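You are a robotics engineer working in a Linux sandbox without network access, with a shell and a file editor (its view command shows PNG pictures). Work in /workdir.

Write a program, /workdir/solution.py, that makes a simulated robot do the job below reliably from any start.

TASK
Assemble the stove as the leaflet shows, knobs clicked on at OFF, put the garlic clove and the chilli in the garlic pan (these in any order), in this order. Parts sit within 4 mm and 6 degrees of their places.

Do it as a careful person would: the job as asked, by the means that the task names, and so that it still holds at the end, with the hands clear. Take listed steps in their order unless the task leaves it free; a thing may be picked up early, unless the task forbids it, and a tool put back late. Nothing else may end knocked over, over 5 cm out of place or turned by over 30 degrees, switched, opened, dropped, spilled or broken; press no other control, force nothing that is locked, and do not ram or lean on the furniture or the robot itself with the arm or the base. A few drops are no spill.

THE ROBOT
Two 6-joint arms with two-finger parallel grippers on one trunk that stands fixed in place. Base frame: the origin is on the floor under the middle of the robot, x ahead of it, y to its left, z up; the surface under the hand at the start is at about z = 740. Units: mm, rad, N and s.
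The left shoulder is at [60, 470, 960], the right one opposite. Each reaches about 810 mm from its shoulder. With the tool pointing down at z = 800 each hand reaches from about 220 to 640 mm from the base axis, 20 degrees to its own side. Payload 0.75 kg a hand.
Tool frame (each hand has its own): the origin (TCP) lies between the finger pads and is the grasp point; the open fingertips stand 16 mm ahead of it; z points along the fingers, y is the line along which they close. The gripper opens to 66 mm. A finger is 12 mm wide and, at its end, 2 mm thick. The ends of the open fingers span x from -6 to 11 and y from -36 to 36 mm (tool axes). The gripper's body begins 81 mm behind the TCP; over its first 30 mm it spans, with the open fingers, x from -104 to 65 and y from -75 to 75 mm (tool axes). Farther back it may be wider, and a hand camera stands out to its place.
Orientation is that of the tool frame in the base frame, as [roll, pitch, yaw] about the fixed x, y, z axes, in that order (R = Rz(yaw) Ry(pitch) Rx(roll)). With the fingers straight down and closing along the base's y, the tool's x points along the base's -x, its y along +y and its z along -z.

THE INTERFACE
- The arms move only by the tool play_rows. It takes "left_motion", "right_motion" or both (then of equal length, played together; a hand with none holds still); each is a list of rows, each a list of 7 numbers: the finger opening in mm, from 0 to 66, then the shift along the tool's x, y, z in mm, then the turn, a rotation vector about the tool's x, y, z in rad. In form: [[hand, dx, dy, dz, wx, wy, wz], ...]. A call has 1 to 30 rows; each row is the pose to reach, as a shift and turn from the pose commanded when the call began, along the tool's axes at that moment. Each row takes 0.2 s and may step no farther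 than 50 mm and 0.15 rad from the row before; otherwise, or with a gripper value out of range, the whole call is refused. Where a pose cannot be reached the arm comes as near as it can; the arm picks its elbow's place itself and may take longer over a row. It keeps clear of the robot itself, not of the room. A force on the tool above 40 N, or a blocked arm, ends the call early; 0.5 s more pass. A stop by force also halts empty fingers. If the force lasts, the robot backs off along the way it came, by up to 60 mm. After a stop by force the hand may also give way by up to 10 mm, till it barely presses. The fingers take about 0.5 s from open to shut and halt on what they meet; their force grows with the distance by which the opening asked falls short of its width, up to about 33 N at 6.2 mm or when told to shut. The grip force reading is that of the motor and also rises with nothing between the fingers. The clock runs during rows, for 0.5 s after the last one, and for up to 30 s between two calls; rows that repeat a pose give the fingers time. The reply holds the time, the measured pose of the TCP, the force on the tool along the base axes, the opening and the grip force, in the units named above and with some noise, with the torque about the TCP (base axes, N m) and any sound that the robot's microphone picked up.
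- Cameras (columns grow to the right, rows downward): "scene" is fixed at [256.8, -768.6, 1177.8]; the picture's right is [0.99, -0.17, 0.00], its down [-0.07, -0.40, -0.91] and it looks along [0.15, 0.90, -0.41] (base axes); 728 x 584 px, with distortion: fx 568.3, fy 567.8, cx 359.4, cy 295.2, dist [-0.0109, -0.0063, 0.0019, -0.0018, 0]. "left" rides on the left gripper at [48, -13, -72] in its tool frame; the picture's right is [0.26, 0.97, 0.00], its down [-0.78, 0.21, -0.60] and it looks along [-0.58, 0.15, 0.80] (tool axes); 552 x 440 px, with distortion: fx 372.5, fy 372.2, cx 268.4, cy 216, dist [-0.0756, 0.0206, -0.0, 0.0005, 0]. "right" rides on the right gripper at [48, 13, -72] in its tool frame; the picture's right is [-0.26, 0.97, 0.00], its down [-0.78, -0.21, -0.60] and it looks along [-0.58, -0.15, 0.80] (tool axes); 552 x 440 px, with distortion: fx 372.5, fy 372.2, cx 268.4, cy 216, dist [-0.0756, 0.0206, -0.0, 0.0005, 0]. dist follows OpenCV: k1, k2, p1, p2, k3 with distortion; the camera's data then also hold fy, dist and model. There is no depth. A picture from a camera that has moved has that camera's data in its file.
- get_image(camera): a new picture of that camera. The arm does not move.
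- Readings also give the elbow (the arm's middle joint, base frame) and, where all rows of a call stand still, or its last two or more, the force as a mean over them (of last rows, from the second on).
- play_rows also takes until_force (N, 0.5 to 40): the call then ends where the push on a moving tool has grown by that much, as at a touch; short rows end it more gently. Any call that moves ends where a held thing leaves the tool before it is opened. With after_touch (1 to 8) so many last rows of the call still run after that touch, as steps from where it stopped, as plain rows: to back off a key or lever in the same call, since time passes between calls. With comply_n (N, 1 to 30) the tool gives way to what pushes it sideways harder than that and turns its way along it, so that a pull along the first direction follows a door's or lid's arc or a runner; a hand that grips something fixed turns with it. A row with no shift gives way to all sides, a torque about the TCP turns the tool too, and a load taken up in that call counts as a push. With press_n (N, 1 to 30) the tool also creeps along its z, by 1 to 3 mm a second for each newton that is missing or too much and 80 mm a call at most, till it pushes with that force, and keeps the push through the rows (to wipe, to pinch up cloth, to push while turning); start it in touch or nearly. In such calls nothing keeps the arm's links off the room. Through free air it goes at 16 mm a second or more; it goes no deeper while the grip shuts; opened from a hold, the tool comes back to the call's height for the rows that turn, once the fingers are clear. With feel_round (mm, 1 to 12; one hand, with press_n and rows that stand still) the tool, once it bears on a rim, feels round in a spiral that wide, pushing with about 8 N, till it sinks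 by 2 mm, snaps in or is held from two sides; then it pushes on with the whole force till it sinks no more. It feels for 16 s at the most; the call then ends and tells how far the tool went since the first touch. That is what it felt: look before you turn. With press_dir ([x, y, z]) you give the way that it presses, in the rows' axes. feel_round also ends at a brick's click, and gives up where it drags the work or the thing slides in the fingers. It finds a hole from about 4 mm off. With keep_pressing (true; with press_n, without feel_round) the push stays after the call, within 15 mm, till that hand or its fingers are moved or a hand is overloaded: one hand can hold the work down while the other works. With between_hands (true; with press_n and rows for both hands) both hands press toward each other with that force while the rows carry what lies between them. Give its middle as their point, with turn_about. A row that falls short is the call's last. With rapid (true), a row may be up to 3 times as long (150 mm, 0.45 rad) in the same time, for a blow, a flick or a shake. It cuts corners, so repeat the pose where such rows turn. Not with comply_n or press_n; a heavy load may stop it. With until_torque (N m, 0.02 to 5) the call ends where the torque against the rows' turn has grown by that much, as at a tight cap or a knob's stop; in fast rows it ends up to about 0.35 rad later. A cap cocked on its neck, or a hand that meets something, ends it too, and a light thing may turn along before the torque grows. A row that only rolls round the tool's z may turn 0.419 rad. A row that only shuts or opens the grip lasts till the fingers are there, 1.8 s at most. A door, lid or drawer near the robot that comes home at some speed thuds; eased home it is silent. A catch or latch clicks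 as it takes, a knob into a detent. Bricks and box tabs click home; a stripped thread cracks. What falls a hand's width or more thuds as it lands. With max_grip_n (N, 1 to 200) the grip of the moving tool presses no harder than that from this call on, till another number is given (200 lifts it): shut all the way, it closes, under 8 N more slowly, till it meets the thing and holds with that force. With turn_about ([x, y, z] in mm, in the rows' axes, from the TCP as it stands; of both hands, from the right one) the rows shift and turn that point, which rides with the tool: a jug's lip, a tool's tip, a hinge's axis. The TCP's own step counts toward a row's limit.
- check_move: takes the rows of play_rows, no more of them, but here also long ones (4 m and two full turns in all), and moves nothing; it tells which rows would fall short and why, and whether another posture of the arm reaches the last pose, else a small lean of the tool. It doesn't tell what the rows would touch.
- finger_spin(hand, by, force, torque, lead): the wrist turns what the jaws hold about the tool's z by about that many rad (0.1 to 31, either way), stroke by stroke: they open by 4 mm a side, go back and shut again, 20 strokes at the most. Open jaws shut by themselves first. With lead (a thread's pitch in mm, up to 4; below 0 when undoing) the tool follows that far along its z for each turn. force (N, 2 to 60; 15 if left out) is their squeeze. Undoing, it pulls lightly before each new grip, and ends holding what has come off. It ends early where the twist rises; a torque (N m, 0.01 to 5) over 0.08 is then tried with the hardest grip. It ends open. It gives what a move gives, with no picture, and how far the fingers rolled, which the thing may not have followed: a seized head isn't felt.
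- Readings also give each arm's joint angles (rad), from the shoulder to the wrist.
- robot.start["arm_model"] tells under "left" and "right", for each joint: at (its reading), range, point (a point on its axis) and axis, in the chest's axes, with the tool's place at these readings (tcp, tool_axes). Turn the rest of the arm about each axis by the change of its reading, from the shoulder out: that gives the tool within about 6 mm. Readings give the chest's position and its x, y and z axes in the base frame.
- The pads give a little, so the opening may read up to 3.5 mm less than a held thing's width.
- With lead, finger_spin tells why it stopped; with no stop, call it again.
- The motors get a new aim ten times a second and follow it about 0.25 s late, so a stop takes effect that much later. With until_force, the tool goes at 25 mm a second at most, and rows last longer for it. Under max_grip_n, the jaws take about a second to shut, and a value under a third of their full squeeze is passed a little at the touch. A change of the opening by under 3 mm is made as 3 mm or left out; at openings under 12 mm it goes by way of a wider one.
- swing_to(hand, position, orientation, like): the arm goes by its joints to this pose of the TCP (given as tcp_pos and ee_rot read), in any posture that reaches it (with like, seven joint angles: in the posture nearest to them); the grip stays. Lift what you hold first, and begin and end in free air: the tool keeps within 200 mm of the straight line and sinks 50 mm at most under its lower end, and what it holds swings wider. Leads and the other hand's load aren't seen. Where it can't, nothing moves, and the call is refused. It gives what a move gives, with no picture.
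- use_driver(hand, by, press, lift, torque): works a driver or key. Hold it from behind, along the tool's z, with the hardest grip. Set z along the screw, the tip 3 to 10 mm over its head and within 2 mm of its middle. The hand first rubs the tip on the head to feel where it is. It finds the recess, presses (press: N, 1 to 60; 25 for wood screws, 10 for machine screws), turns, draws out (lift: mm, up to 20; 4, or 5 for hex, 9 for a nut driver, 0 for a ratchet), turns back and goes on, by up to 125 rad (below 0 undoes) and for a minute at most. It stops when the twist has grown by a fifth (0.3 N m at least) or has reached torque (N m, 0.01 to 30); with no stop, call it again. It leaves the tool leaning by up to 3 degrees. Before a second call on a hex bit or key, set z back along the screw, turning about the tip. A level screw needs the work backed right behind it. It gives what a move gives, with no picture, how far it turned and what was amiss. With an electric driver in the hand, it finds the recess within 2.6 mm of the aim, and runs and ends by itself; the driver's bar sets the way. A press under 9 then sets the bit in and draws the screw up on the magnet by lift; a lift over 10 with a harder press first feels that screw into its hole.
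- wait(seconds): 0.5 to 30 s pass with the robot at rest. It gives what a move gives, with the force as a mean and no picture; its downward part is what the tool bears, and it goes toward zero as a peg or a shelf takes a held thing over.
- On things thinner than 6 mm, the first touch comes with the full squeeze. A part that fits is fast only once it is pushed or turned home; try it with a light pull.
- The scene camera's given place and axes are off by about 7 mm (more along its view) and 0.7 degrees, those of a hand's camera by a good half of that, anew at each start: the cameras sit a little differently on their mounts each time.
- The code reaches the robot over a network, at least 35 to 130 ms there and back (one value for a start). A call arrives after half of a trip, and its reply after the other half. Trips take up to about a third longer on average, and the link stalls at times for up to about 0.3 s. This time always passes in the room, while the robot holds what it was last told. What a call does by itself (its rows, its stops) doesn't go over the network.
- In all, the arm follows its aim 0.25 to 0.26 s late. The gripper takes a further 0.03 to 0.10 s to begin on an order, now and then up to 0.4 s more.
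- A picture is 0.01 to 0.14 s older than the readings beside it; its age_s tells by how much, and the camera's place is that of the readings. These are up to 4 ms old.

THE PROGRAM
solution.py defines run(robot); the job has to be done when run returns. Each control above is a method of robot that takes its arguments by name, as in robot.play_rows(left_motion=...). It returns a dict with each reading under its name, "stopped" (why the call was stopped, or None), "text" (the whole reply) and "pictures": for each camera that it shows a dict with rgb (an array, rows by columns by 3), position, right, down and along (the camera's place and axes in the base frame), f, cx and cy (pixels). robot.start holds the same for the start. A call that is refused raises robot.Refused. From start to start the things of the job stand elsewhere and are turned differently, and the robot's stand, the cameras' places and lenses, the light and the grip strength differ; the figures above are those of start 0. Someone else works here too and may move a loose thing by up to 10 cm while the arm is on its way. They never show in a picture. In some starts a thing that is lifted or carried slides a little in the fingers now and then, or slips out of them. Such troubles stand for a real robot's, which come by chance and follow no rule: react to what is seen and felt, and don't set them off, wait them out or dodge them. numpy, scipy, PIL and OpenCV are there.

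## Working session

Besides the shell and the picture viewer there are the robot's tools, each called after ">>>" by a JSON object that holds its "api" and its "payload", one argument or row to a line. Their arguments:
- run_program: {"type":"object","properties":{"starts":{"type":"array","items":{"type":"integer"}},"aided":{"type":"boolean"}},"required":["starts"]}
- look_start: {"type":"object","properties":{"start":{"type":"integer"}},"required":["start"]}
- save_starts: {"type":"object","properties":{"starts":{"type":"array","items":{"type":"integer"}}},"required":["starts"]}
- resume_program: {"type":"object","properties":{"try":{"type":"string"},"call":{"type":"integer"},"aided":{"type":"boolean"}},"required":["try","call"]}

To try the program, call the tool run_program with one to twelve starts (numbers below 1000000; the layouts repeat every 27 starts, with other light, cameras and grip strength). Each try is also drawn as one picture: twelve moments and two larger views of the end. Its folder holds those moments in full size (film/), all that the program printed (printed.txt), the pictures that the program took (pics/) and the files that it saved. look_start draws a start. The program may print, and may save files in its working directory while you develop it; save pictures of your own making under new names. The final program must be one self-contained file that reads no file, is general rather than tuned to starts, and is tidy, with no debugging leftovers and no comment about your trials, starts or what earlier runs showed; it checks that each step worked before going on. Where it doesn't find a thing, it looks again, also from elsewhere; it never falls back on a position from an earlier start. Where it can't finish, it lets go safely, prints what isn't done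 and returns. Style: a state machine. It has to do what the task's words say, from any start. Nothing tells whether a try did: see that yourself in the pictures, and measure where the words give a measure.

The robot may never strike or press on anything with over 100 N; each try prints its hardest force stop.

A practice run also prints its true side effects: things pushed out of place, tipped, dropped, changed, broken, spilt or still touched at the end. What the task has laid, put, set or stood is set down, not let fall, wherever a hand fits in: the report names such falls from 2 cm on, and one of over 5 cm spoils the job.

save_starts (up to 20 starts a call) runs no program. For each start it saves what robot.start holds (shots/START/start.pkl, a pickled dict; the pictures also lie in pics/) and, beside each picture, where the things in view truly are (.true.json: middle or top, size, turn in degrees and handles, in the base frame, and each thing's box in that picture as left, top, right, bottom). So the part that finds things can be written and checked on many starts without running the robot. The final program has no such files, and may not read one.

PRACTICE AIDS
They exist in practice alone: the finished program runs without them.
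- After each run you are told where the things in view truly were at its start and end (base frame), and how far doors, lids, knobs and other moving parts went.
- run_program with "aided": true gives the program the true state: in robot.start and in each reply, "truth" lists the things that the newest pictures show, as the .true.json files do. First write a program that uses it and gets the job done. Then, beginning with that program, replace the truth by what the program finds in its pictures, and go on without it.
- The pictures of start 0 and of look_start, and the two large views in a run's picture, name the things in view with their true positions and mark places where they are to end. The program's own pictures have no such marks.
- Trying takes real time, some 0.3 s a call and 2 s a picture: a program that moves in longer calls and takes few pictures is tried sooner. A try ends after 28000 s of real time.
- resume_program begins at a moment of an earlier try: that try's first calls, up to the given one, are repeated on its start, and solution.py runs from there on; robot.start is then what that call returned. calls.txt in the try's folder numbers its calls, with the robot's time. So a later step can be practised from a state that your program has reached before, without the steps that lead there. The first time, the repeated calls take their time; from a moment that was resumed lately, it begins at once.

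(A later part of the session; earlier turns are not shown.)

>>> {"api": "run_program", "payload": {
  "starts": [135,136,137,138,139,153,157,158,159,171,172,177],
  "aided": true
}}

```text
start 135: the program ran to its end; ended at 1397 s after 734 calls; force stops 0; side effects: none; picture: runs/035_start135/film.png
truly, at the start (base frame, mm): table stove body middle [429.0, 287.0, 780.0], turned -89.0 degrees; drip bowl middle [627.0, -79.0, 757.0], turned -91.0 degrees; large burner head middle [330.0, -31.0, 766.0], turned -91.0 degrees; large burner cap middle [430.0, -194.0, 749.0], turned -91.0 degrees; pan support middle [604.0, 669.0, 761.0], turned -93.0 degrees; drip bowl middle [455.0, -77.0, 757.0], turned -91.0 degrees; small burner head middle [665.0, -200.0, 766.0], turned -91.0 degrees; small burner cap middle [329.0, -111.0, 749.0], turned -91.0 degrees; pan support middle [397.0, 679.0, 761.0], turned -93.0 degrees; stirring spoon middle [575.0, -262.0, 757.0], turned -91.0 degrees; garlic pan middle [717.0, 194.0, 770.0], turned -91.0 degrees; stove knob middle [328.0, -186.0, 756.0], turned -66.0 degrees; stove knob middle [328.0, -251.0, 756.0], turned -131.0 degrees; garlic clove middle [501.0, -198.0, 753.0], turned -21.0 degrees; pan top [717.0, 258.0, 744.0], turned -91.0 degrees; chilli middle [586.0, -198.0, 752.0], turned 4.0 degrees
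truly, at the end (base frame, mm): table stove body middle [429.0, 287.0, 780.0], turned -89.0 degrees; drip bowl middle [467.0, 160.0, 805.0], turned -74.0 degrees; large burner head middle [462.0, 417.0, 807.0], turned -31.0 degrees; large burner cap middle [461.0, 417.0, 827.0], turned -180.0 degrees; pan support middle [467.0, 158.0, 827.0], turned -179.0 degrees; drip bowl middle [463.0, 417.0, 805.0], turned -50.0 degrees; small burner head middle [466.0, 158.0, 807.0], turned -28.0 degrees; small burner cap middle [466.0, 158.0, 827.0], turned -58.0 degrees; pan support middle [463.0, 418.0, 827.0], turned -89.0 degrees; stirring spoon middle [431.0, 286.0, 816.0], turned -89.0 degrees; garlic pan middle [431.0, 103.0, 874.0], turned -123.0 degrees; stove knob middle [323.0, 415.0, 823.0], turned -89.0 degrees; garlic clove middle [454.0, 170.0, 857.0], turned 50.0 degrees; pan top [466.0, 157.0, 848.0], turned -123.0 degrees; chilli middle [484.0, 148.0, 856.0], turned 62.0 degrees; dishcloth middle [414.0, -503.0, 753.0], its own corners [[555.0, -469.0, 741.0], [495.0, -614.0, 741.0], [299.0, -498.0, 741.0], [350.0, -342.0, 741.0]], 41% lying open
All done.

start 136: the program ran to its end; ended at 1511 s after 768 calls; force stops 0; side effects: none; picture: runs/035_start136/film.png
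truly, at the start (base frame, mm): table stove body middle [411.0, 182.0, 780.0], turned -94.0 degrees; drip bowl middle [630.0, -175.0, 757.0], turned -90.0 degrees; large burner head middle [333.0, -130.0, 766.0], turned -90.0 degrees; large burner cap middle [435.0, -292.0, 749.0], turned -90.0 degrees; pan support middle [610.0, 584.0, 761.0], turned -90.0 degrees; drip bowl middle [458.0, -175.0, 757.0], turned -90.0 degrees; small burner head middle [670.0, -295.0, 766.0], turned -90.0 degrees; small burner cap middle [333.0, -210.0, 749.0], turned -90.0 degrees; pan support middle [402.0, 583.0, 761.0], turned -90.0 degrees; stirring spoon middle [581.0, -358.0, 757.0], turned -90.0 degrees; garlic pan middle [706.0, 193.0, 770.0], turned -90.0 degrees; stove knob middle [333.0, -285.0, 756.0], turned -65.0 degrees; stove knob middle [333.0, -350.0, 756.0], turned -130.0 degrees; garlic clove middle [506.0, -295.0, 753.0], turned -20.0 degrees; pan top [705.0, 257.0, 744.0], turned -90.0 degrees; chilli middle [591.0, -294.0, 752.0], turned 5.0 degrees
truly, at the end (base frame, mm): table stove body middle [411.0, 182.0, 780.0], turned -94.0 degrees; drip bowl middle [438.0, 53.0, 805.0], turned -2.0 degrees; large burner head middle [454.0, 310.0, 807.0], turned -30.0 degrees; large burner cap middle [454.0, 310.0, 827.0], turned 0.0 degrees; pan support middle [438.0, 51.0, 827.0], turned 176.0 degrees; drip bowl middle [455.0, 308.0, 805.0], turned -60.0 degrees; small burner head middle [437.0, 50.0, 807.0], turned -46.0 degrees; small burner cap middle [437.0, 50.0, 827.0], turned 135.0 degrees; pan support middle [455.0, 310.0, 827.0], turned -94.0 degrees; stirring spoon middle [411.0, 182.0, 816.0], turned -94.0 degrees; garlic pan middle [400.0, -1.0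, 874.0], turned -126.0 degrees; stove knob middle [315.0, 319.0, 823.0], turned -94.0 degrees; stove knob middle [299.0, 59.0, 823.0], turned -93.0 degrees; garlic clove middle [438.0, 71.0, 857.0], turned -1.0 degrees; pan top [438.0, 51.0, 848.0], turned -126.0 degrees; chilli middle [449.0, 38.0, 856.0], turned 43.0 degrees
All done.

start 137: the program ran to its end; ended at 1257 s after 670 calls; force stops 0; side effects: none; picture: runs/035_start137/film.png
truly, at the start (base frame, mm): table stove body middle [367.0, 240.0, 780.0], turned -90.0 degrees; drip bowl middle [580.0, -125.0, 757.0], turned -90.0 degrees; large burner head middle [283.0, -80.0, 766.0], turned -90.0 degrees; large burner cap middle [385.0, -242.0, 749.0], turned -90.0 degrees; pan support middle [564.0, 619.0, 761.0], turned -94.0 degrees; drip bowl middle [408.0, -125.0, 757.0], turned -90.0 degrees; small burner head middle [620.0, -245.0, 766.0], turned -90.0 degrees; small burner cap middle [283.0, -160.0, 749.0], turned -90.0 degrees; pan support middle [357.0, 632.0, 761.0], turned -94.0 degrees; stirring spoon middle [531.0, -308.0, 757.0], turned -90.0 degrees; garlic pan middle [662.0, 205.0, 770.0], turned -91.0 degrees; stove knob middle [283.0, -235.0, 756.0], turned -65.0 degrees; stove knob middle [283.0, -300.0, 756.0], turned -130.0 degrees; garlic clove middle [456.0, -245.0, 753.0], turned -20.0 degrees; pan top [663.0, 269.0, 744.0], turned -91.0 degrees; chilli middle [541.0, -244.0, 752.0], turned 5.0 degrees
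truly, at the end (base frame, mm): table stove body middle [367.0, 240.0, 780.0], turned -90.0 degrees; drip bowl middle [402.0, 112.0, 805.0], turned -60.0 degrees; large burner head middle [403.0, 369.0, 807.0], turned -45.0 degrees; large burner cap middle [404.0, 369.0, 827.0], turned -15.0 degrees; pan support middle [401.0, 110.0, 827.0], turned 179.0 degrees; drip bowl middle [402.0, 367.0, 805.0], turned -32.0 degrees; small burner head middle [401.0, 109.0, 807.0], turned -30.0 degrees; small burner cap middle [402.0, 109.0, 827.0], turned -60.0 degrees; pan support middle [402.0, 370.0, 827.0], turned -90.0 degrees; stirring spoon middle [368.0, 240.0, 816.0], turned -90.0 degrees; garlic pan middle [366.0, 56.0, 874.0], turned -123.0 degrees; stove knob middle [264.0, 370.0, 823.0], turned -90.0 degrees; stove knob middle [262.0, 110.0, 823.0], turned -90.0 degrees; garlic clove middle [398.0, 129.0, 857.0], turned 18.0 degrees; pan top [400.0, 110.0, 848.0], turned -123.0 degrees; chilli middle [395.0, 97.0, 855.0], turned -30.0 degrees
All done.

start 138: the program ran to its end; ended at 1387 s after 730 calls; force stops 0; side effects: none; picture: runs/035_start138/film.png
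truly, at the start (base frame, mm): table stove body middle [397.0, 248.0, 780.0], turned -94.0 degrees; drip bowl middle [584.0, -139.0, 757.0], turned -94.0 degrees; large burner head middle [291.0, -74.0, 766.0], turned -94.0 degrees; large burner cap middle [382.0, -243.0, 749.0], turned -94.0 degrees; pan support middle [551.0, 636.0, 761.0], turned -89.0 degrees; drip bowl middle [413.0, -128.0, 757.0], turned -94.0 degrees; small burner head middle [616.0, -262.0, 766.0], turned -94.0 degrees; small burner cap middle [286.0, -154.0, 749.0], turned -94.0 degrees; pan support middle [343.0, 633.0, 761.0], turned -89.0 degrees; stirring spoon middle [522.0, -319.0, 757.0], turned -94.0 degrees; garlic pan middle [660.0, 176.0, 770.0], turned -90.0 degrees; stove knob middle [281.0, -229.0, 756.0], turned -69.0 degrees; stove knob middle [276.0, -294.0, 756.0], turned -134.0 degrees; garlic clove middle [452.0, -250.0, 753.0], turned -24.0 degrees; pan top [660.0, 240.0, 744.0], turned -90.0 degrees; chilli middle [537.0, -255.0, 752.0], turned 1.0 degrees
truly, at the end (base frame, mm): table stove body middle [397.0, 248.0, 780.0], turned -94.0 degrees; drip bowl middle [425.0, 117.0, 805.0], turned -62.0 degrees; large burner cap middle [442.0, 375.0, 827.0], turned -19.0 degrees; pan support middle [441.0, 375.0, 827.0], turned -94.0 degrees; drip bowl middle [440.0, 373.0, 805.0], turned -36.0 degrees; small burner head middle [424.0, 116.0, 807.0], turned -34.0 degrees; small burner cap middle [425.0, 115.0, 827.0], turned -56.0 degrees; pan support middle [424.0, 116.0, 827.0], turned 176.0 degrees; stirring spoon middle [397.0, 248.0, 816.0], turned -94.0 degrees; garlic pan middle [383.0, 65.0, 874.0], turned -129.0 degrees; stove knob middle [302.0, 384.0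, 823.0], turned -94.0 degrees; stove knob middle [285.0, 125.0, 823.0], turned -94.0 degrees; garlic clove middle [415.0, 139.0, 857.0], turned -4.0 degrees; pan top [424.0, 115.0, 848.0], turned -129.0 degrees; chilli middle [400.0, 121.0, 856.0], turned 8.0 degrees; dishcloth middle [364.0, -553.0, 753.0], its own corners [[505.0, -520.0, 741.0], [444.0, -665.0, 741.0], [248.0, -548.0, 741.0], [300.0, -392.0, 741.0]], 41% lying open
All done.

start 139: the program ran to its end; ended at 1538 s after 820 calls; force stops 0; side effects: none; picture: runs/035_start139/film.png
truly, at the start (base frame, mm): table stove body middle [464.0, 279.0, 780.0], turned -91.0 degrees; drip bowl middle [630.0, -75.0, 757.0], turned -90.0 degrees; large burner head middle [333.0, -30.0, 766.0], turned -90.0 degrees; large burner cap middle [435.0, -192.0, 749.0], turned -90.0 degrees; pan support middle [602.0, 665.0, 761.0], turned -94.0 degrees; drip bowl middle [458.0, -75.0, 757.0], turned -90.0 degrees; small burner head middle [670.0, -195.0, 766.0], turned -90.0 degrees; small burner cap middle [333.0, -110.0, 749.0], turned -90.0 degrees; pan support middle [394.0, 679.0, 761.0], turned -94.0 degrees; stirring spoon middle [581.0, -258.0, 757.0], turned -90.0 degrees; garlic pan middle [710.0, 226.0, 770.0], turned -90.0 degrees; stove knob middle [333.0, -185.0, 756.0], turned -65.0 degrees; stove knob middle [333.0, -250.0, 756.0], turned -130.0 degrees; garlic clove middle [506.0, -195.0, 753.0], turned -20.0 degrees; pan top [710.0, 290.0, 744.0], turned -90.0 degrees; chilli middle [591.0, -194.0, 752.0], turned 5.0 degrees
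truly, at the end (base frame, mm): table stove body middle [464.0, 279.0, 780.0], turned -91.0 degrees; drip bowl middle [498.0, 150.0, 805.0], turned -75.0 degrees; large burner head middle [501.0, 408.0, 807.0], turned -41.0 degrees; large burner cap middle [501.0, 408.0, 827.0], turned 180.0 degrees; pan support middle [498.0, 149.0, 827.0], turned 179.0 degrees; drip bowl middle [499.0, 407.0, 805.0], turned -45.0 degrees; small burner head middle [497.0, 149.0, 807.0], turned -45.0 degrees; small burner cap middle [498.0, 149.0, 827.0], turned -60.0 degrees; pan support middle [501.0, 409.0, 827.0], turned 180.0 degrees; stirring spoon middle [463.0, 278.0, 816.0], turned -90.0 degrees; garlic pan middle [457.0, 98.0, 874.0], turned -128.0 degrees; stove knob middle [361.0, 410.0, 823.0], turned -91.0 degrees; stove knob middle [358.0, 150.0, 823.0], turned -90.0 degrees; garlic clove middle [486.0, 131.0, 857.0], turned -24.0 degrees; pan top [497.0, 148.0, 848.0], turned -128.0 degrees; chilli middle [496.0, 172.0, 856.0], turned 15.0 degrees
All done.

start 153: the program ran to its end; ended at 1377 s after 714 calls; force stops 0; side effects: none; picture: runs/035_start153/film.png
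truly, at the start (base frame, mm): table stove body middle [373.0, 140.0, 780.0], turned -84.0 degrees; drip bowl middle [580.0, -225.0, 757.0], turned -90.0 degrees; large burner head middle [283.0, -180.0, 766.0], turned -90.0 degrees; large burner cap middle [385.0, -342.0, 749.0], turned -90.0 degrees; pan support middle [561.0, 532.0, 761.0], turned -93.0 degrees; drip bowl middle [408.0, -225.0, 757.0], turned -90.0 degrees; small burner head middle [620.0, -345.0, 766.0], turned -90.0 degrees; small burner cap middle [283.0, -260.0, 749.0], turned -90.0 degrees; pan support middle [353.0, 543.0, 761.0], turned -93.0 degrees; stirring spoon middle [531.0, -408.0, 757.0], turned -90.0 degrees; garlic pan middle [663.0, 57.0, 770.0], turned -92.0 degrees; stove knob middle [283.0, -335.0, 756.0], turned -65.0 degrees; stove knob middle [283.0, -400.0, 756.0], turned -130.0 degrees; garlic clove middle [456.0, -345.0, 753.0], turned -20.0 degrees; pan top [665.0, 121.0, 744.0], turned -92.0 degrees; chilli middle [541.0, -344.0, 752.0], turned 5.0 degrees
truly, at the end (base frame, mm): table stove body middle [373.0, 140.0, 780.0], turned -84.0 degrees; drip bowl middle [421.0, 14.0, 805.0], turned 15.0 degrees; large burner head middle [394.0, 273.0, 807.0], turned -46.0 degrees; large burner cap middle [395.0, 272.0, 827.0], turned -30.0 degrees; pan support middle [394.0, 272.0, 827.0], turned -84.0 degrees; drip bowl middle [394.0, 271.0, 805.0], turned -57.0 degrees; small burner head middle [422.0, 15.0, 807.0], turned -46.0 degrees; pan support middle [422.0, 14.0, 827.0], turned -173.0 degrees; stirring spoon middle [371.0, 141.0, 816.0], turned -84.0 degrees; garlic pan middle [391.0, -40.0, 874.0], turned -118.0 degrees; stove knob middle [256.0, 258.0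, 823.0], turned -84.0 degrees; stove knob middle [283.0, 0.0, 823.0], turned -84.0 degrees; garlic clove middle [425.0, 2.0, 856.0], turned 7.0 degrees; pan top [421.0, 16.0, 848.0], turned -118.0 degrees; chilli middle [411.0, 32.0, 856.0], turned -151.0 degrees; grate tray middle [457.0, 538.0, 746.0], turned -93.0 degrees
All done.

start 157: the program ran to its end; ended at 1317 s after 719 calls; force stops 0; side effects: none; picture: runs/035_start157/film.png
truly, at the start (base frame, mm): table stove body middle [411.0, 298.0, 780.0], turned -87.0 degrees; drip bowl middle [630.0, -75.0, 757.0], turned -90.0 degrees; large burner head middle [333.0, -30.0, 766.0], turned -90.0 degrees; large burner cap middle [435.0, -192.0, 749.0], turned -90.0 degrees; pan support middle [609.0, 680.0, 761.0], turned -90.0 degrees; drip bowl middle [458.0, -75.0, 757.0], turned -90.0 degrees; small burner head middle [670.0, -195.0, 766.0], turned -90.0 degrees; small burner cap middle [333.0, -110.0, 749.0], turned -90.0 degrees; pan support middle [401.0, 680.0, 761.0], turned -90.0 degrees; stirring spoon middle [581.0, -258.0, 757.0], turned -90.0 degrees; garlic pan middle [710.0, 226.0, 770.0], turned -90.0 degrees; stove knob middle [333.0, -185.0, 756.0], turned -65.0 degrees; stove knob middle [333.0, -250.0, 756.0], turned -130.0 degrees; garlic clove middle [506.0, -195.0, 753.0], turned -20.0 degrees; pan top [710.0, 290.0, 744.0], turned -90.0 degrees; chilli middle [591.0, -194.0, 752.0], turned 5.0 degrees
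truly, at the end (base frame, mm): table stove body middle [411.0, 298.0, 780.0], turned -87.0 degrees; drip bowl middle [454.0, 172.0, 805.0], turned -63.0 degrees; large burner head middle [439.0, 430.0, 807.0], turned -30.0 degrees; large burner cap middle [439.0, 430.0, 827.0], turned -165.0 degrees; pan support middle [454.0, 170.0, 827.0], turned -177.0 degrees; drip bowl middle [439.0, 431.0, 805.0], turned -44.0 degrees; small burner head middle [453.0, 170.0, 807.0], turned -26.0 degrees; small burner cap middle [453.0, 170.0, 827.0], turned -59.0 degrees; pan support middle [438.0, 430.0, 827.0], turned -87.0 degrees; stirring spoon middle [410.0, 297.0, 816.0], turned -86.0 degrees; garlic pan middle [419.0, 116.0, 874.0], turned -123.0 degrees; stove knob middle [299.0, 421.0, 823.0], turned -86.0 degrees; stove knob middle [315.0, 162.0, 823.0], turned -86.0 degrees; garlic clove middle [449.0, 190.0, 857.0], turned 21.0 degrees; pan top [454.0, 170.0, 848.0], turned -123.0 degrees; chilli middle [471.0, 169.0, 856.0], turned 79.0 degrees
All done.

start 158: the program ran to its end; ended at 1440 s after 751 calls; force stops 0; side effects: none; picture: runs/035_start158/film.png
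truly, at the start (base frame, mm): table stove body middle [437.0, 345.0, 780.0], turned -86.0 degrees; drip bowl middle [631.0, -35.0, 757.0], turned -92.0 degrees; large burner head middle [335.0, 20.0, 766.0], turned -92.0 degrees; large burner cap middle [432.0, -145.0, 749.0], turned -92.0 degrees; pan support middle [609.0, 730.0, 761.0], turned -90.0 degrees; drip bowl middle [459.0, -29.0, 757.0], turned -92.0 degrees; small burner head middle [667.0, -156.0, 766.0], turned -92.0 degrees; small burner cap middle [333.0, -60.0, 749.0], turned -92.0 degrees; pan support middle [401.0, 730.0, 761.0], turned -90.0 degrees; stirring spoon middle [575.0, -216.0, 757.0], turned -92.0 degrees; garlic pan middle [707.0, 249.0, 770.0], turned 89.0 degrees; stove knob middle [330.0, -135.0, 756.0], turned -67.0 degrees; stove knob middle [328.0, -200.0, 756.0], turned -132.0 degrees; garlic clove middle [502.0, -151.0, 753.0], turned -22.0 degrees; pan top [706.0, 185.0, 744.0], turned 89.0 degrees; chilli middle [588.0, -152.0, 752.0], turned 3.0 degrees
truly, at the end (base frame, mm): table stove body middle [437.0, 345.0, 780.0], turned -86.0 degrees; drip bowl middle [484.0, 218.0, 805.0], turned -31.0 degrees; large burner head middle [462.0, 478.0, 807.0], turned -33.0 degrees; large burner cap middle [462.0, 477.0, 827.0], turned -47.0 degrees; pan support middle [482.0, 219.0, 827.0], turned -176.0 degrees; drip bowl middle [462.0, 475.0, 805.0], turned -45.0 degrees; small burner head middle [482.0, 218.0, 807.0], turned -36.0 degrees; small burner cap middle [482.0, 217.0, 827.0], turned -48.0 degrees; pan support middle [462.0, 477.0, 827.0], turned -86.0 degrees; stirring spoon middle [435.0, 345.0, 816.0], turned -86.0 degrees; garlic pan middle [448.0,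 163.0, 874.0], turned -120.0 degrees; stove knob middle [343.0, 207.0, 823.0], turned -86.0 degrees; stove knob middle [323.0, 467.0, 823.0], turned -86.0 degrees; garlic clove middle [501.0, 216.0, 857.0], turned 83.0 degrees; pan top [480.0, 218.0, 848.0], turned -120.0 degrees; chilli middle [461.0, 219.0, 856.0], turned 96.0 degrees
All done.

start 159: the program ran to its end; ended at 1670 s after 769 calls; force stops 0; side effects: ts clove was dropped, not set down; garlic clove was let fall 6 cm into its place; picture: runs/035_start159/film.png
truly, at the start (base frame, mm): table stove body middle [362.0, 301.0, 780.0], turned -91.0 degrees; drip bowl middle [580.0, -75.0, 757.0], turned -90.0 degrees; large burner head middle [283.0, -30.0, 766.0], turned -90.0 degrees; large burner cap middle [385.0, -192.0, 749.0], turned -90.0 degrees; pan support middle [551.0, 679.0, 761.0], turned -90.0 degrees; drip bowl middle [408.0, -75.0, 757.0], turned -90.0 degrees; small burner head middle [620.0, -195.0, 766.0], turned -90.0 degrees; small burner cap middle [283.0, -110.0, 749.0], turned -90.0 degrees; pan support middle [343.0, 679.0, 761.0], turned -90.0 degrees; stirring spoon middle [531.0, -258.0, 757.0], turned -90.0 degrees; garlic pan middle [659.0, 229.0, 770.0], turned -91.0 degrees; stove knob middle [283.0, -185.0, 756.0], turned -65.0 degrees; stove knob middle [283.0, -250.0, 756.0], turned -130.0 degrees; garlic clove middle [456.0, -195.0, 753.0], turned -20.0 degrees; pan top [661.0, 293.0, 744.0], turned -91.0 degrees; chilli middle [541.0, -194.0, 752.0], turned 5.0 degrees
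truly, at the end (base frame, mm): table stove body middle [362.0, 301.0, 780.0], turned -91.0 degrees; drip bowl middle [396.0, 172.0, 805.0], turned -43.0 degrees; pan support middle [395.0, 169.0, 827.0], turned 179.0 degrees; small burner head middle [395.0, 170.0, 807.0], turned -30.0 degrees; small burner cap middle [395.0, 169.0, 827.0], turned -59.0 degrees; stirring spoon middle [363.0, 301.0, 816.0], turned -90.0 degrees; garlic pan middle [356.0, 118.0, 874.0], turned -126.0 degrees; stove knob middle [255.0, 173.0, 823.0], turned -91.0 degrees; garlic clove middle [230.0, 132.0, 818.0], turned 9.0 degrees; pan top [394.0, 170.0, 848.0], turned -126.0 degrees; chilli middle [541.0, -194.0, 752.0], turned 5.0 degrees; dishcloth middle [364.0, -503.0, 753.0], its own corners [[505.0, -470.0, 741.0], [444.0, -615.0, 741.0], [248.0, -498.0, 741.0], [300.0, -342.0, 741.0]], 41% lying open; grate tray middle [447.0, 679.0, 746.0], turned -90.0 degrees; burner parts tray middle [455.0, -140.0, 746.0], turned -90.0 degrees; basket middle [670.0, -505.0, 760.0], turned -90.0 degrees
Not done: garlic clove in the pan; chilli in the pan

start 171: the program ran to its end; ended at 1320 s after 693 calls; force stops 0; side effects: none; picture: runs/035_start171/film.png
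truly, at the start (base frame, mm): table stove body middle [443.0, 282.0, 780.0], turned -86.0 degrees; drip bowl middle [627.0, -75.0, 757.0], turned -89.0 degrees; large burner head middle [330.0, -33.0, 766.0], turned -89.0 degrees; large burner cap middle [434.0, -194.0, 749.0], turned -89.0 degrees; pan support middle [604.0, 684.0, 761.0], turned -88.0 degrees; drip bowl middle [455.0, -77.0, 757.0], turned -89.0 degrees; small burner head middle [669.0, -195.0, 766.0], turned -89.0 degrees; small burner cap middle [331.0, -113.0, 749.0], turned -89.0 degrees; pan support middle [396.0, 675.0, 761.0], turned -88.0 degrees; stirring spoon middle [580.0, -259.0, 757.0], turned -89.0 degrees; garlic pan middle [710.0, 226.0, 770.0], turned -90.0 degrees; stove knob middle [332.0, -188.0, 756.0], turned -64.0 degrees; stove knob middle [332.0, -253.0, 756.0], turned -129.0 degrees; garlic clove middle [504.0, -196.0, 753.0], turned -19.0 degrees; pan top [710.0, 290.0, 744.0], turned -90.0 degrees; chilli middle [589.0, -194.0, 752.0], turned 6.0 degrees
truly, at the end (base frame, mm): table stove body middle [443.0, 282.0, 780.0], turned -86.0 degrees; drip bowl middle [489.0, 157.0, 805.0], turned -76.0 degrees; large burner head middle [469.0, 414.0, 807.0], turned -45.0 degrees; large burner cap middle [469.0, 415.0, 827.0], turned -180.0 degrees; pan support middle [488.0, 155.0, 827.0], turned -175.0 degrees; drip bowl middle [468.0, 415.0, 805.0], turned -40.0 degrees; small burner head middle [488.0, 155.0, 807.0], turned -27.0 degrees; small burner cap middle [489.0, 155.0, 827.0], turned -180.0 degrees; pan support middle [468.0, 414.0, 827.0], turned -86.0 degrees; stirring spoon middle [444.0, 283.0, 816.0], turned -85.0 degrees; garlic pan middle [459.0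, 100.0, 874.0], turned -119.0 degrees; stove knob middle [330.0, 404.0, 823.0], turned -85.0 degrees; stove knob middle [350.0, 145.0, 823.0], turned -86.0 degrees; garlic clove middle [481.0, 176.0, 857.0], turned 21.0 degrees; pan top [490.0, 156.0, 848.0], turned -119.0 degrees; chilli middle [485.0, 137.0, 856.0], turned -9.0 degrees
All done.

start 172: the program ran to its end; ended at 2056 s after 932 calls; force stops 0; side effects: none; picture: runs/035_start172/film.png
truly, at the start (base frame, mm): table stove body middle [408.0, 325.0, 780.0], turned -91.0 degrees; drip bowl middle [580.0, -25.0, 757.0], turned -90.0 degrees; large burner head middle [283.0, 20.0, 766.0], turned -90.0 degrees; large burner cap middle [385.0, -142.0, 749.0], turned -90.0 degrees; pan support middle [552.0, 701.0, 761.0], turned -91.0 degrees; drip bowl middle [408.0, -25.0, 757.0], turned -90.0 degrees; small burner head middle [620.0, -145.0, 766.0], turned -90.0 degrees; pan support middle [344.0, 705.0, 761.0], turned -91.0 degrees; stirring spoon middle [531.0, -208.0, 757.0], turned -90.0 degrees; garlic pan middle [665.0, 241.0, 770.0], turned -89.0 degrees; stove knob middle [283.0, -135.0, 756.0], turned -65.0 degrees; stove knob middle [283.0, -200.0, 756.0], turned -130.0 degrees; garlic clove middle [456.0, -145.0, 753.0], turned -20.0 degrees; pan top [664.0, 305.0, 744.0], turned -89.0 degrees; chilli middle [541.0, -144.0, 752.0], turned 5.0 degrees; burner parts tray middle [455.0, -90.0, 746.0], turned -90.0 degrees
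truly, at the end (base frame, mm): table stove body middle [408.0, 325.0, 780.0], turned -91.0 degrees; drip bowl middle [444.0, 196.0, 805.0], turned -71.0 degrees; large burner head middle [444.0, 455.0, 807.0], turned -45.0 degrees; large burner cap middle [445.0, 455.0, 827.0], turned -60.0 degrees; pan support middle [441.0, 194.0, 827.0], turned 180.0 degrees; drip bowl middle [445.0, 453.0, 805.0], turned -31.0 degrees; small burner head middle [441.0, 195.0, 807.0], turned -30.0 degrees; small burner cap middle [442.0, 195.0, 827.0], turned -54.0 degrees; pan support middle [445.0, 454.0, 827.0], turned 179.0 degrees; stirring spoon middle [407.0, 325.0, 816.0], turned -90.0 degrees; garlic pan middle [404.0, 141.0, 874.0], turned -124.0 degrees; stove knob middle [305.0, 456.0, 823.0], turned -91.0 degrees; stove knob middle [302.0, 196.0, 823.0], turned -90.0 degrees; garlic clove middle [445.0, 215.0, 857.0], turned 9.0 degrees; pan top [440.0, 194.0, 848.0], turned -124.0 degrees; chilli middle [456.0, -144.0, 752.0], turned 15.0 degrees
Not done: chilli in the pan

start 177: the program ran to its end; ended at 1449 s after 763 calls; force stops 0; side effects: none; picture: runs/035_start177/film.png
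truly, at the start (base frame, mm): table stove body middle [460.0, 276.0, 780.0], turned -91.0 degrees; drip bowl middle [633.0, -109.0, 757.0], turned -90.0 degrees; large burner head middle [336.0, -64.0, 766.0], turned -90.0 degrees; large burner cap middle [438.0, -226.0, 749.0], turned -90.0 degrees; pan support middle [612.0, 678.0, 761.0], turned -92.0 degrees; drip bowl middle [461.0, -109.0, 757.0], turned -90.0 degrees; small burner head middle [673.0, -229.0, 766.0], turned -90.0 degrees; small burner cap middle [336.0, -144.0, 749.0], turned -90.0 degrees; pan support middle [404.0, 687.0, 761.0], turned -92.0 degrees; stirring spoon middle [583.0, -292.0, 757.0], turned -90.0 degrees; garlic pan middle [707.0, 241.0, 770.0], turned -90.0 degrees; stove knob middle [336.0, -219.0, 756.0], turned -65.0 degrees; stove knob middle [336.0, -284.0, 756.0], turned -130.0 degrees; garlic clove middle [508.0, -229.0, 753.0], turned -20.0 degrees; pan top [707.0, 305.0, 744.0], turned -90.0 degrees; chilli middle [594.0, -228.0, 752.0], turned 5.0 degrees
truly, at the end (base frame, mm): table stove body middle [460.0, 276.0, 780.0], turned -91.0 degrees; drip bowl middle [495.0, 148.0, 805.0], turned -74.0 degrees; large burner head middle [497.0, 405.0, 807.0], turned -30.0 degrees; large burner cap middle [497.0, 405.0, 827.0], turned 180.0 degrees; pan support middle [495.0, 146.0, 827.0], turned 180.0 degrees; drip bowl middle [498.0, 403.0, 805.0], turned -45.0 degrees; small burner head middle [494.0, 145.0, 807.0], turned -31.0 degrees; small burner cap middle [495.0, 145.0, 827.0], turned 165.0 degrees; pan support middle [496.0, 405.0, 827.0], turned -91.0 degrees; stirring spoon middle [462.0, 276.0, 816.0], turned -90.0 degrees; garlic pan middle [456.0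, 92.0, 874.0], turned -124.0 degrees; stove knob middle [357.0, 407.0, 823.0], turned -91.0 degrees; stove knob middle [355.0, 147.0, 823.0], turned -90.0 degrees; garlic clove middle [461.0, 170.0, 856.0], turned 90.0 degrees; pan top [492.0, 145.0, 848.0], turned -124.0 degrees; chilli middle [490.0, 128.0, 856.0], turned -15.0 degrees
All done.
```

```bash
cd /workdir/tools; export OMP_NUM_THREADS=1; python ev.py 35 2>&1 | cut -c1-220 | head -150
```

```text
== 135
[bowl large t2 l 44] #114  0.57 UNSEEN slid (11 7 -26|-16 -15 -2) at (36 133 853|-0 -22 43) T(35 133 840|40 -40) w 8.4; #115 STOP ['in row 3 (left hand): the held thing left the tool; ']; #115 blocked [-0 -1 -0] [ 0 -0  
[small cap he t1 l 17] #344 feel
[knob large t1 r 17] #404  NONE 0.00 (-108 -470 744|-0 -0 23) T(-110 -536 756|0 -132); #407 EX g0 0.96 mid(-35 -483 762) lean 0 T(-35 -482 756|0 -67)
[spoon t2 l 0] CHECK FAILED PLAN 1.22
[pan small t1 l 29] CHECK FAILED CENTRE 1.22; #623 CENTRE CHECK (35 -130 844|0 0 -125)
[chilli pan t1 r 17] #690  0.41 UNSEEN slid (1 0 0|-0 -0 -0) at (-124 -183 837|-0 -0 30) T(-124 -182 846|3 31) w 18.0
[chilli pan t2 l 9] #710  0.68 UNSEEN slid (-0 0 0|-0 0 -0) at (55 -138 870|0 0 60) T(54 -139 879|0 61) w 17.1; JUDGE OK worst 2 stove [0. 0.] t=1397
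== 136
[knob small t1 r 0] #426  NONE 0.00 (-42 -535 743|0 0 -36) T(23 -531 757|0 -105); #429 EX g0 0.99 mid(44 -529 760) lean 0 T(46 -529 756|0 -107)
[knob small t2 r 9] #458 feel
[pan small t1 l 30] #532  NONE 0.95 (37 -133 844|0 0 -124) T(44 -134 848| -121); CHECK FAILED CENTRE 4.78; #545 CENTRE CHECK (35 -130 844|0 0 -125); CHECK FAILED CENTRE 3.50; #566 CENTRE CHECK (35 -130 844|0 0 -125); CHE
[pan small t6 l 29] CHECK FAILED CENTRE 2.23; #665 CENTRE PLAN (38 -133 844|0 0 -124)
[garlic pan t2 l 0] #715  0.62 UNSEEN slid (0 0 0|-0 0 -0) at (36 -107 871|0 0 -0) T(38 -106 880|1 3) w 18.2
[chilli pan t1 r 17] #735  0.51 UNSEEN slid (-1 0 -0|0 0 0) at (47 -140 881|-0 -0 45) T(49 -139 889|1 46) w 17.9; JUDGE OK worst 3 stove [0. 0.] t=1511
== 137
[pan small t1 l 29] CHECK FAILED CENTRE 2.11; #564 CENTRE CHECK (35 -130 844|0 0 -125)
[garlic pan t2 l 0] #606  0.67 UNSEEN slid (0 0 0|-0 -0 -0) at (31 -109 870|0 0 15) T(32 -109 879|0 18) w 18.1
[chilli pan t1 r 0] #628  0.61 UNSEEN slid (-0 0 -0|-0 0 -0) at (-123 -183 833|0 -0 0) T(-124 -183 842|0 1) w 17.8
[chilli pan t2 l 0] #646  0.62 UNSEEN slid (0 0 -0|-0 -0 0) at (26 -143 871|-0 0 -29) T(28 -144 880|0 -29) w 17.8; JUDGE OK worst 3 stove [0. 0.] t=1257
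== 138
[small cap he t1 r 0] #295  NONE 0.00 (-83 -406 743|0 0 -0) T(-20 -429 749|0 -97); #298 EX g0 0.93 mid(-19 -429 753) lean 0 T(-17 -430 749|0 -97)
[knob small t2 l 0] #498 STOP ['the left tool went since the first touch: [-1.1, 1.2, -8]', 'in row 10 (left hand): it sank and bears again,; #499 feel
[spoon t2 l 0] CHECK FAILED PLAN 1.09
[garlic pan t2 l 0] #648  0.64 UNSEEN slid (0 0 -0|-0 0 -0) at (30 -109 871|0 -0 15) T(33 -109 880|0 19) w 18.2
[chilli pan t1 r 0] #668  0.45 UNSEEN slid (2 0 1|-0 -0 0) at (-121 -181 837|0 -0 -0) T(-119 -182 846|0 2) w 17.9
[chilli pan t2 l 0] #688  0.45 UNSEEN slid (1 0 0|-0 0 0) at (32 -106 872|-0 0 15) T(33 -106 881|0 15) w 18.1; #691 blocked [-1 -5  4] [-2 -1 11]; #692 TRY_AGAIN CARRY (32 -106 872|-0 0 15); #694  0.40 UNSEEN slid (1 0 0
== 139
[pan support  t1 l 0] #348 STOP ['in row 1 (left hand): the held thing left the tool; ']; #348 blocked [-110  266  -77] [ 1 -0 -2]; #354 EX g0 0.81 mid(-77 398 760) lean 0 T(-80 398 761|0 -92)
[spoon t2 l 0] CHECK FAILED PLAN 1.02
[pan small t1 l 29] CHECK FAILED CENTRE 7.83; #622 CENTRE CHECK (35 -130 844|0 0 -125); CHECK FAILED CENTRE 5.58; #644 CENTRE CHECK (35 -130 844|0 0 -125); #657  NONE 0.96 (35 -130 844|0 0 -125) T(36 -140 848| -128); #65
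[chilli pan t1 r 26] #774  0.31 UNSEEN slid (-0 0 0|-0 0 0) at (-122 -182 834|0 -0 15) T(-122 -183 843|0 16) w 17.5
[chilli pan t2 l 9] #794  0.45 UNSEEN slid (-0 0 0|-0 0 -0) at (31 -109 871|0 0 15) T(33 -108 881|0 16) w 17.8; JUDGE OK worst 2 stove [0. 0.] t=1538
== 153
[bowl large t1 r 47] #87  0.57 UNSEEN slid (-6 -11 -26|10 19 -2) at (-32 -198 846|5 21 13) T(-36 -194 860|21 -77) w 7.6
[knob small t1 r 0] #462 STOP ['the right tool went since the first touch: [1.1, -0.4, -8]', 'in row 10 (right hand): it sank and bears agai; #463 feel
[pan small t1 l 29] CHECK FAILED CENTRE 3.02; #563 CENTRE CHECK (35 -130 844|0 0 -125); #576  NONE 0.97 (35 -130 844|0 0 -125) T(34 -132 848| -120); #580  NONE 0.95 (34 -132 844|0 0 -124) T(34 -132 848| -120); CHECK FAIL
[garlic pan t1 r 9] #658  0.67 UNSEEN slid (-1 0 0|-0 -0 0) at (33 -147 874|-0 -0 0) T(33 -148 884|3 9) w 17.6
[chilli pan t1 r 17] JUDGE OK worst 2 stove [ 0. -0.] t=1377
== 157
[large head t1 l 0] #190  0.36 UNSEEN slid (0 -1 2|-0 -0 0) at (32 129 834|0 0 60) T(31 131 843|0 -33) w 55.8
[small head t1 r 26] #211  NONE 0.19 (232 -505 744|-0 0 0) T(221 -454 766|0 -92); #214 EX g0 0.87 mid(219 -453 766) lean 0 T(221 -454 766|0 -92)
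[small cap he t1 l 17] #338 feel
[spoon t1 r 18] #503  0.57 UNSEEN slid (0 0 0|-0 -0 0) at (-32 -178 863|-0 0 75) T(-31 -180 868|3 -15) w 13.3
[pan small t1 l 29] CHECK FAILED CENTRE 1.80; #577 CENTRE CHECK (35 -130 844|0 0 -125); CHECK FAILED CENTRE 1.11; #598 CENTRE CHECK (35 -130 844|0 0 -125)
[garlic pan t1 r 17] #625  0.67 UNSEEN slid (0 -0 0|-0 0 -0) at (-121 -185 833|0 0 15) T(-120 -185 842|0 20) w 18.0
[garlic pan t2 l 9] #654  0.69 UNSEEN slid (0 0 -2|0 -0 -0) at (30 -111 873|-0 0 15) T(31 -111 881|0 18) w 18.4
[chilli pan t1 r 17] #681  0.48 UNSEEN slid (1 0 0|-0 -0 -0) at (-122 -185 834|0 0 30) T(-120 -185 842|0 35) w 17.3
[chilli pan t2 l 17] #697  0.62 UNSEEN slid (-0 0 0|-0 0 -0) at (54 -134 871|-0 0 75) T(55 -132 878|0 76) w 17.3; JUDGE OK worst 2 stove [0. 0.] t=1317
== 158
[bowl large t2 l 44] #100  NONE 0.41 (-30 -196 815|0 0 -0) T(-38 -207 828|6 -95); #103 EX g0 0.85 mid(-39 -205 828) lean 2 T(-38 -207 828|6 -95)
[bowl small t1 l 44] #159 blocked [-4.  -5  0] [-7 -7  3. ]; #160 TRY_AGAIN CARRY (11 -138 828|36 20 72); #162  0.67 UNSEEN slid (-28 19 -44|33 -20 9) at (26 -130 834|32 21 69) T(45 -114 865|23 -34) w 7.2; #176  0.64 UNS
[small head t1 r 33] #234  0.67 UNSEEN slid (-3 -2 -4|0 0 -0) at (-104 -194 833|0 -0 45) T(-103 -195 856|1 -53) w 43.0
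[spoon t2 l 0] #532  0.61 UNSEEN slid (-0 0 0|0 -0 0) at (1 0 843|-0 0 -0) T(0 1 849|0 -90) w 13.1; #534  0.63 UNSEEN slid (-0 0 0|0 -0 0) at (1 0 824|0 -0 0) T(0 1 830|0 -90) w 13.1
[pan small t2 l 29] #603  NONE 0.94 (35 -130 844|0 0 -125) T(37 -121 848| -130); #605  NONE 0.91 (35 -130 844|0 0 -125) T(37 -121 848| -130); #607  NONE 0.51 (35 -130 844|0 0 -125) T(37 -121 848| -130); CHECK FAILED CENT
[chilli pan t1 r 26] #713  0.61 UNSEEN slid (-0 0 -0|0 0 0) at (-122 -186 830|0 0 45) T(-120 -185 838|0 46) w 18.2
[chilli pan t2 l 17] #729  0.65 UNSEEN slid (-0 0 0|0 -0 -0) at (13 -129 871|-0 0 90) T(14 -126 880|0 91) w 17.8; JUDGE OK worst 3 stove [ 0. -0.] t=1440
== 159
[garlic pan t2 l 9] #574 STOP ['in row 9 (left hand): the held thing left the tool; ']; #574 blocked [-128.   -60   44. ] [-0  1  0]; #581 EXAMINE g0 0.71 mid(-47 -245 856) lean 0 -> None T(-129 -171 818|100 10); #588 EX
== 171
[bowl large t1 r 47] #86  0.60 UNSEEN slid (-6 -10 -26|10 19 -2) at (-35 -199 843|5 22 13) T(-35 -189 866|14 -75) w 8.3
[bowl large t2 l 44] #114  0.66 UNSEEN slid (9 12 -22|-9 -18 -1) at (30 130 851|6 -19 43) T(31 125 862|21 -43) w 6.6
[pan small t1 l 29] CHECK FAILED CENTRE 2.32; #559 CENTRE CHECK (35 -130 844|0 0 -125); CHECK FAILED CENTRE 1.71; #582 CENTRE CHECK (35 -130 844|0 0 -125)
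[garlic pan t2 l 0] #623  0.63 UNSEEN slid (-0 0 1|0 0 -0) at (30 -110 871|-0 -0 15) T(31 -108 880|0 18) w 18.6
[chilli pan t1 r 17] #645  0.43 UNSEEN slid (0 0 -0|0 0 0) at (-121 -183 837|-0 -0 31) T(-119 -183 845|0 33) w 17.8
[chilli pan t2 l 9] #668  0.45 UNSEEN slid (0 0 0|0 0 0) at (30 -148 872|-0 -0 -15) T(33 -147 880|0 -13) w 17.9; JUDGE OK worst 3 stove [ 0. -0.] t=1320
== 172
[small cap he t1 l 9] #305 STOP ['heard: thud', 'in row 11 (left hand): the held thing left the tool; ']; #305 blocked [-114 -196   -1] [-3  5.  -0]; #311 EX g0 0.99 mid(-107 -365 752) lean 0 T(-106 -365 749|0 -84)
[knob small t2 l 0] #483 STOP ['in row 4 (left hand): the held thing left the tool; ']; #483 blocked [  3 -65.    3] [ 0 -1  0]; #489 EX g0 0.99 mid(-98 -196 824) lean 0 T(-97 -197 822|0 -166)
[spoon t2 l 0] CHECK FAILED PLAN 1.09
[pan small t1 l 30] #606 STOP ['in row 11 (left hand): the held thing left the tool; ']; #606 blocked [167 125 -54] [-6 -0 -0]; #612 EX g0 0.92 mid(229 7 770) lean 0 T(229 8 744| -82)
[pan small t2 l 32] #645  NONE 0.95 (37 -125 844|0 -0 -128) T(38 -124 848| -128); CHECK FAILED CENTRE 2.31; #656 CENTRE CHECK (35 -130 844|0 0 -125); CHECK FAILED CENTRE 1.24; #680 CENTRE CHECK (35 -130 844|0 0 -125)
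[garlic pan t6 l 40] #794  0.59 UNSEEN slid (-0 0 -0|0 0 0) at (35 -109 869|0 -0 -0) T(39 -108 877|6 10) w 17.4
[chilli pan t1 r 0] #829 PLAN -> SEEK; #832 EX g0 0.98 mid(52 -470 759) lean 0 T(56 -468 752|0 16); #838 PLAN -> SEEK; #841 EX g0 0.98 mid(52 -470 760) lean 0 T(56 -468 752|0 16); #847 PLAN -> SEEK; #850 EX g0 0.98 mid(5
== 177
[pan support  t1 l 0] #398  0.43 UNSEEN slid (-0 -1 3|-0 0 -0) at (34 -131 840|-0 0 -0) T(36 -129 847|13 181) w 3.6
[knob small t1 r 17] #471  NONE 0.00 (-117 -560 743|-0 0 -39) T(-43 -527 756|0 -122); #474 EX g0 0.99 mid(-45 -526 758) lean 0 T(-43 -527 756|0 -122)
[knob small t2 r 17] #488 grasp PLAN w 30 0 MISSED
[pan small t1 l 29] #607  NONE 0.32 (39 -134 844|0 0 -124) T(37 -120 848| -129); #609  NONE 0.47 (39 -134 844|0 0 -124) T(37 -120 848| -129); #611  NONE 0.34 (39 -134 844|0 0 -124) T(37 -120 848| -129); CHECK FAILED CENT
[chilli pan t1 r 17] #715  0.39 UNSEEN slid (-1 0 -0|0 -0 -0) at (-119 -185 835|-0 0 30) T(-118 -186 844|1 32) w 17.7
[chilli pan t2 l 9] #737  0.41 UNSEEN slid (-0 0 -0|0 -0 0) at (31 -149 872|-0 0 -15) T(35 -148 881|1 -13) w 17.7; JUDGE OK worst 3 stove [ 0. -0.] t=1449
```

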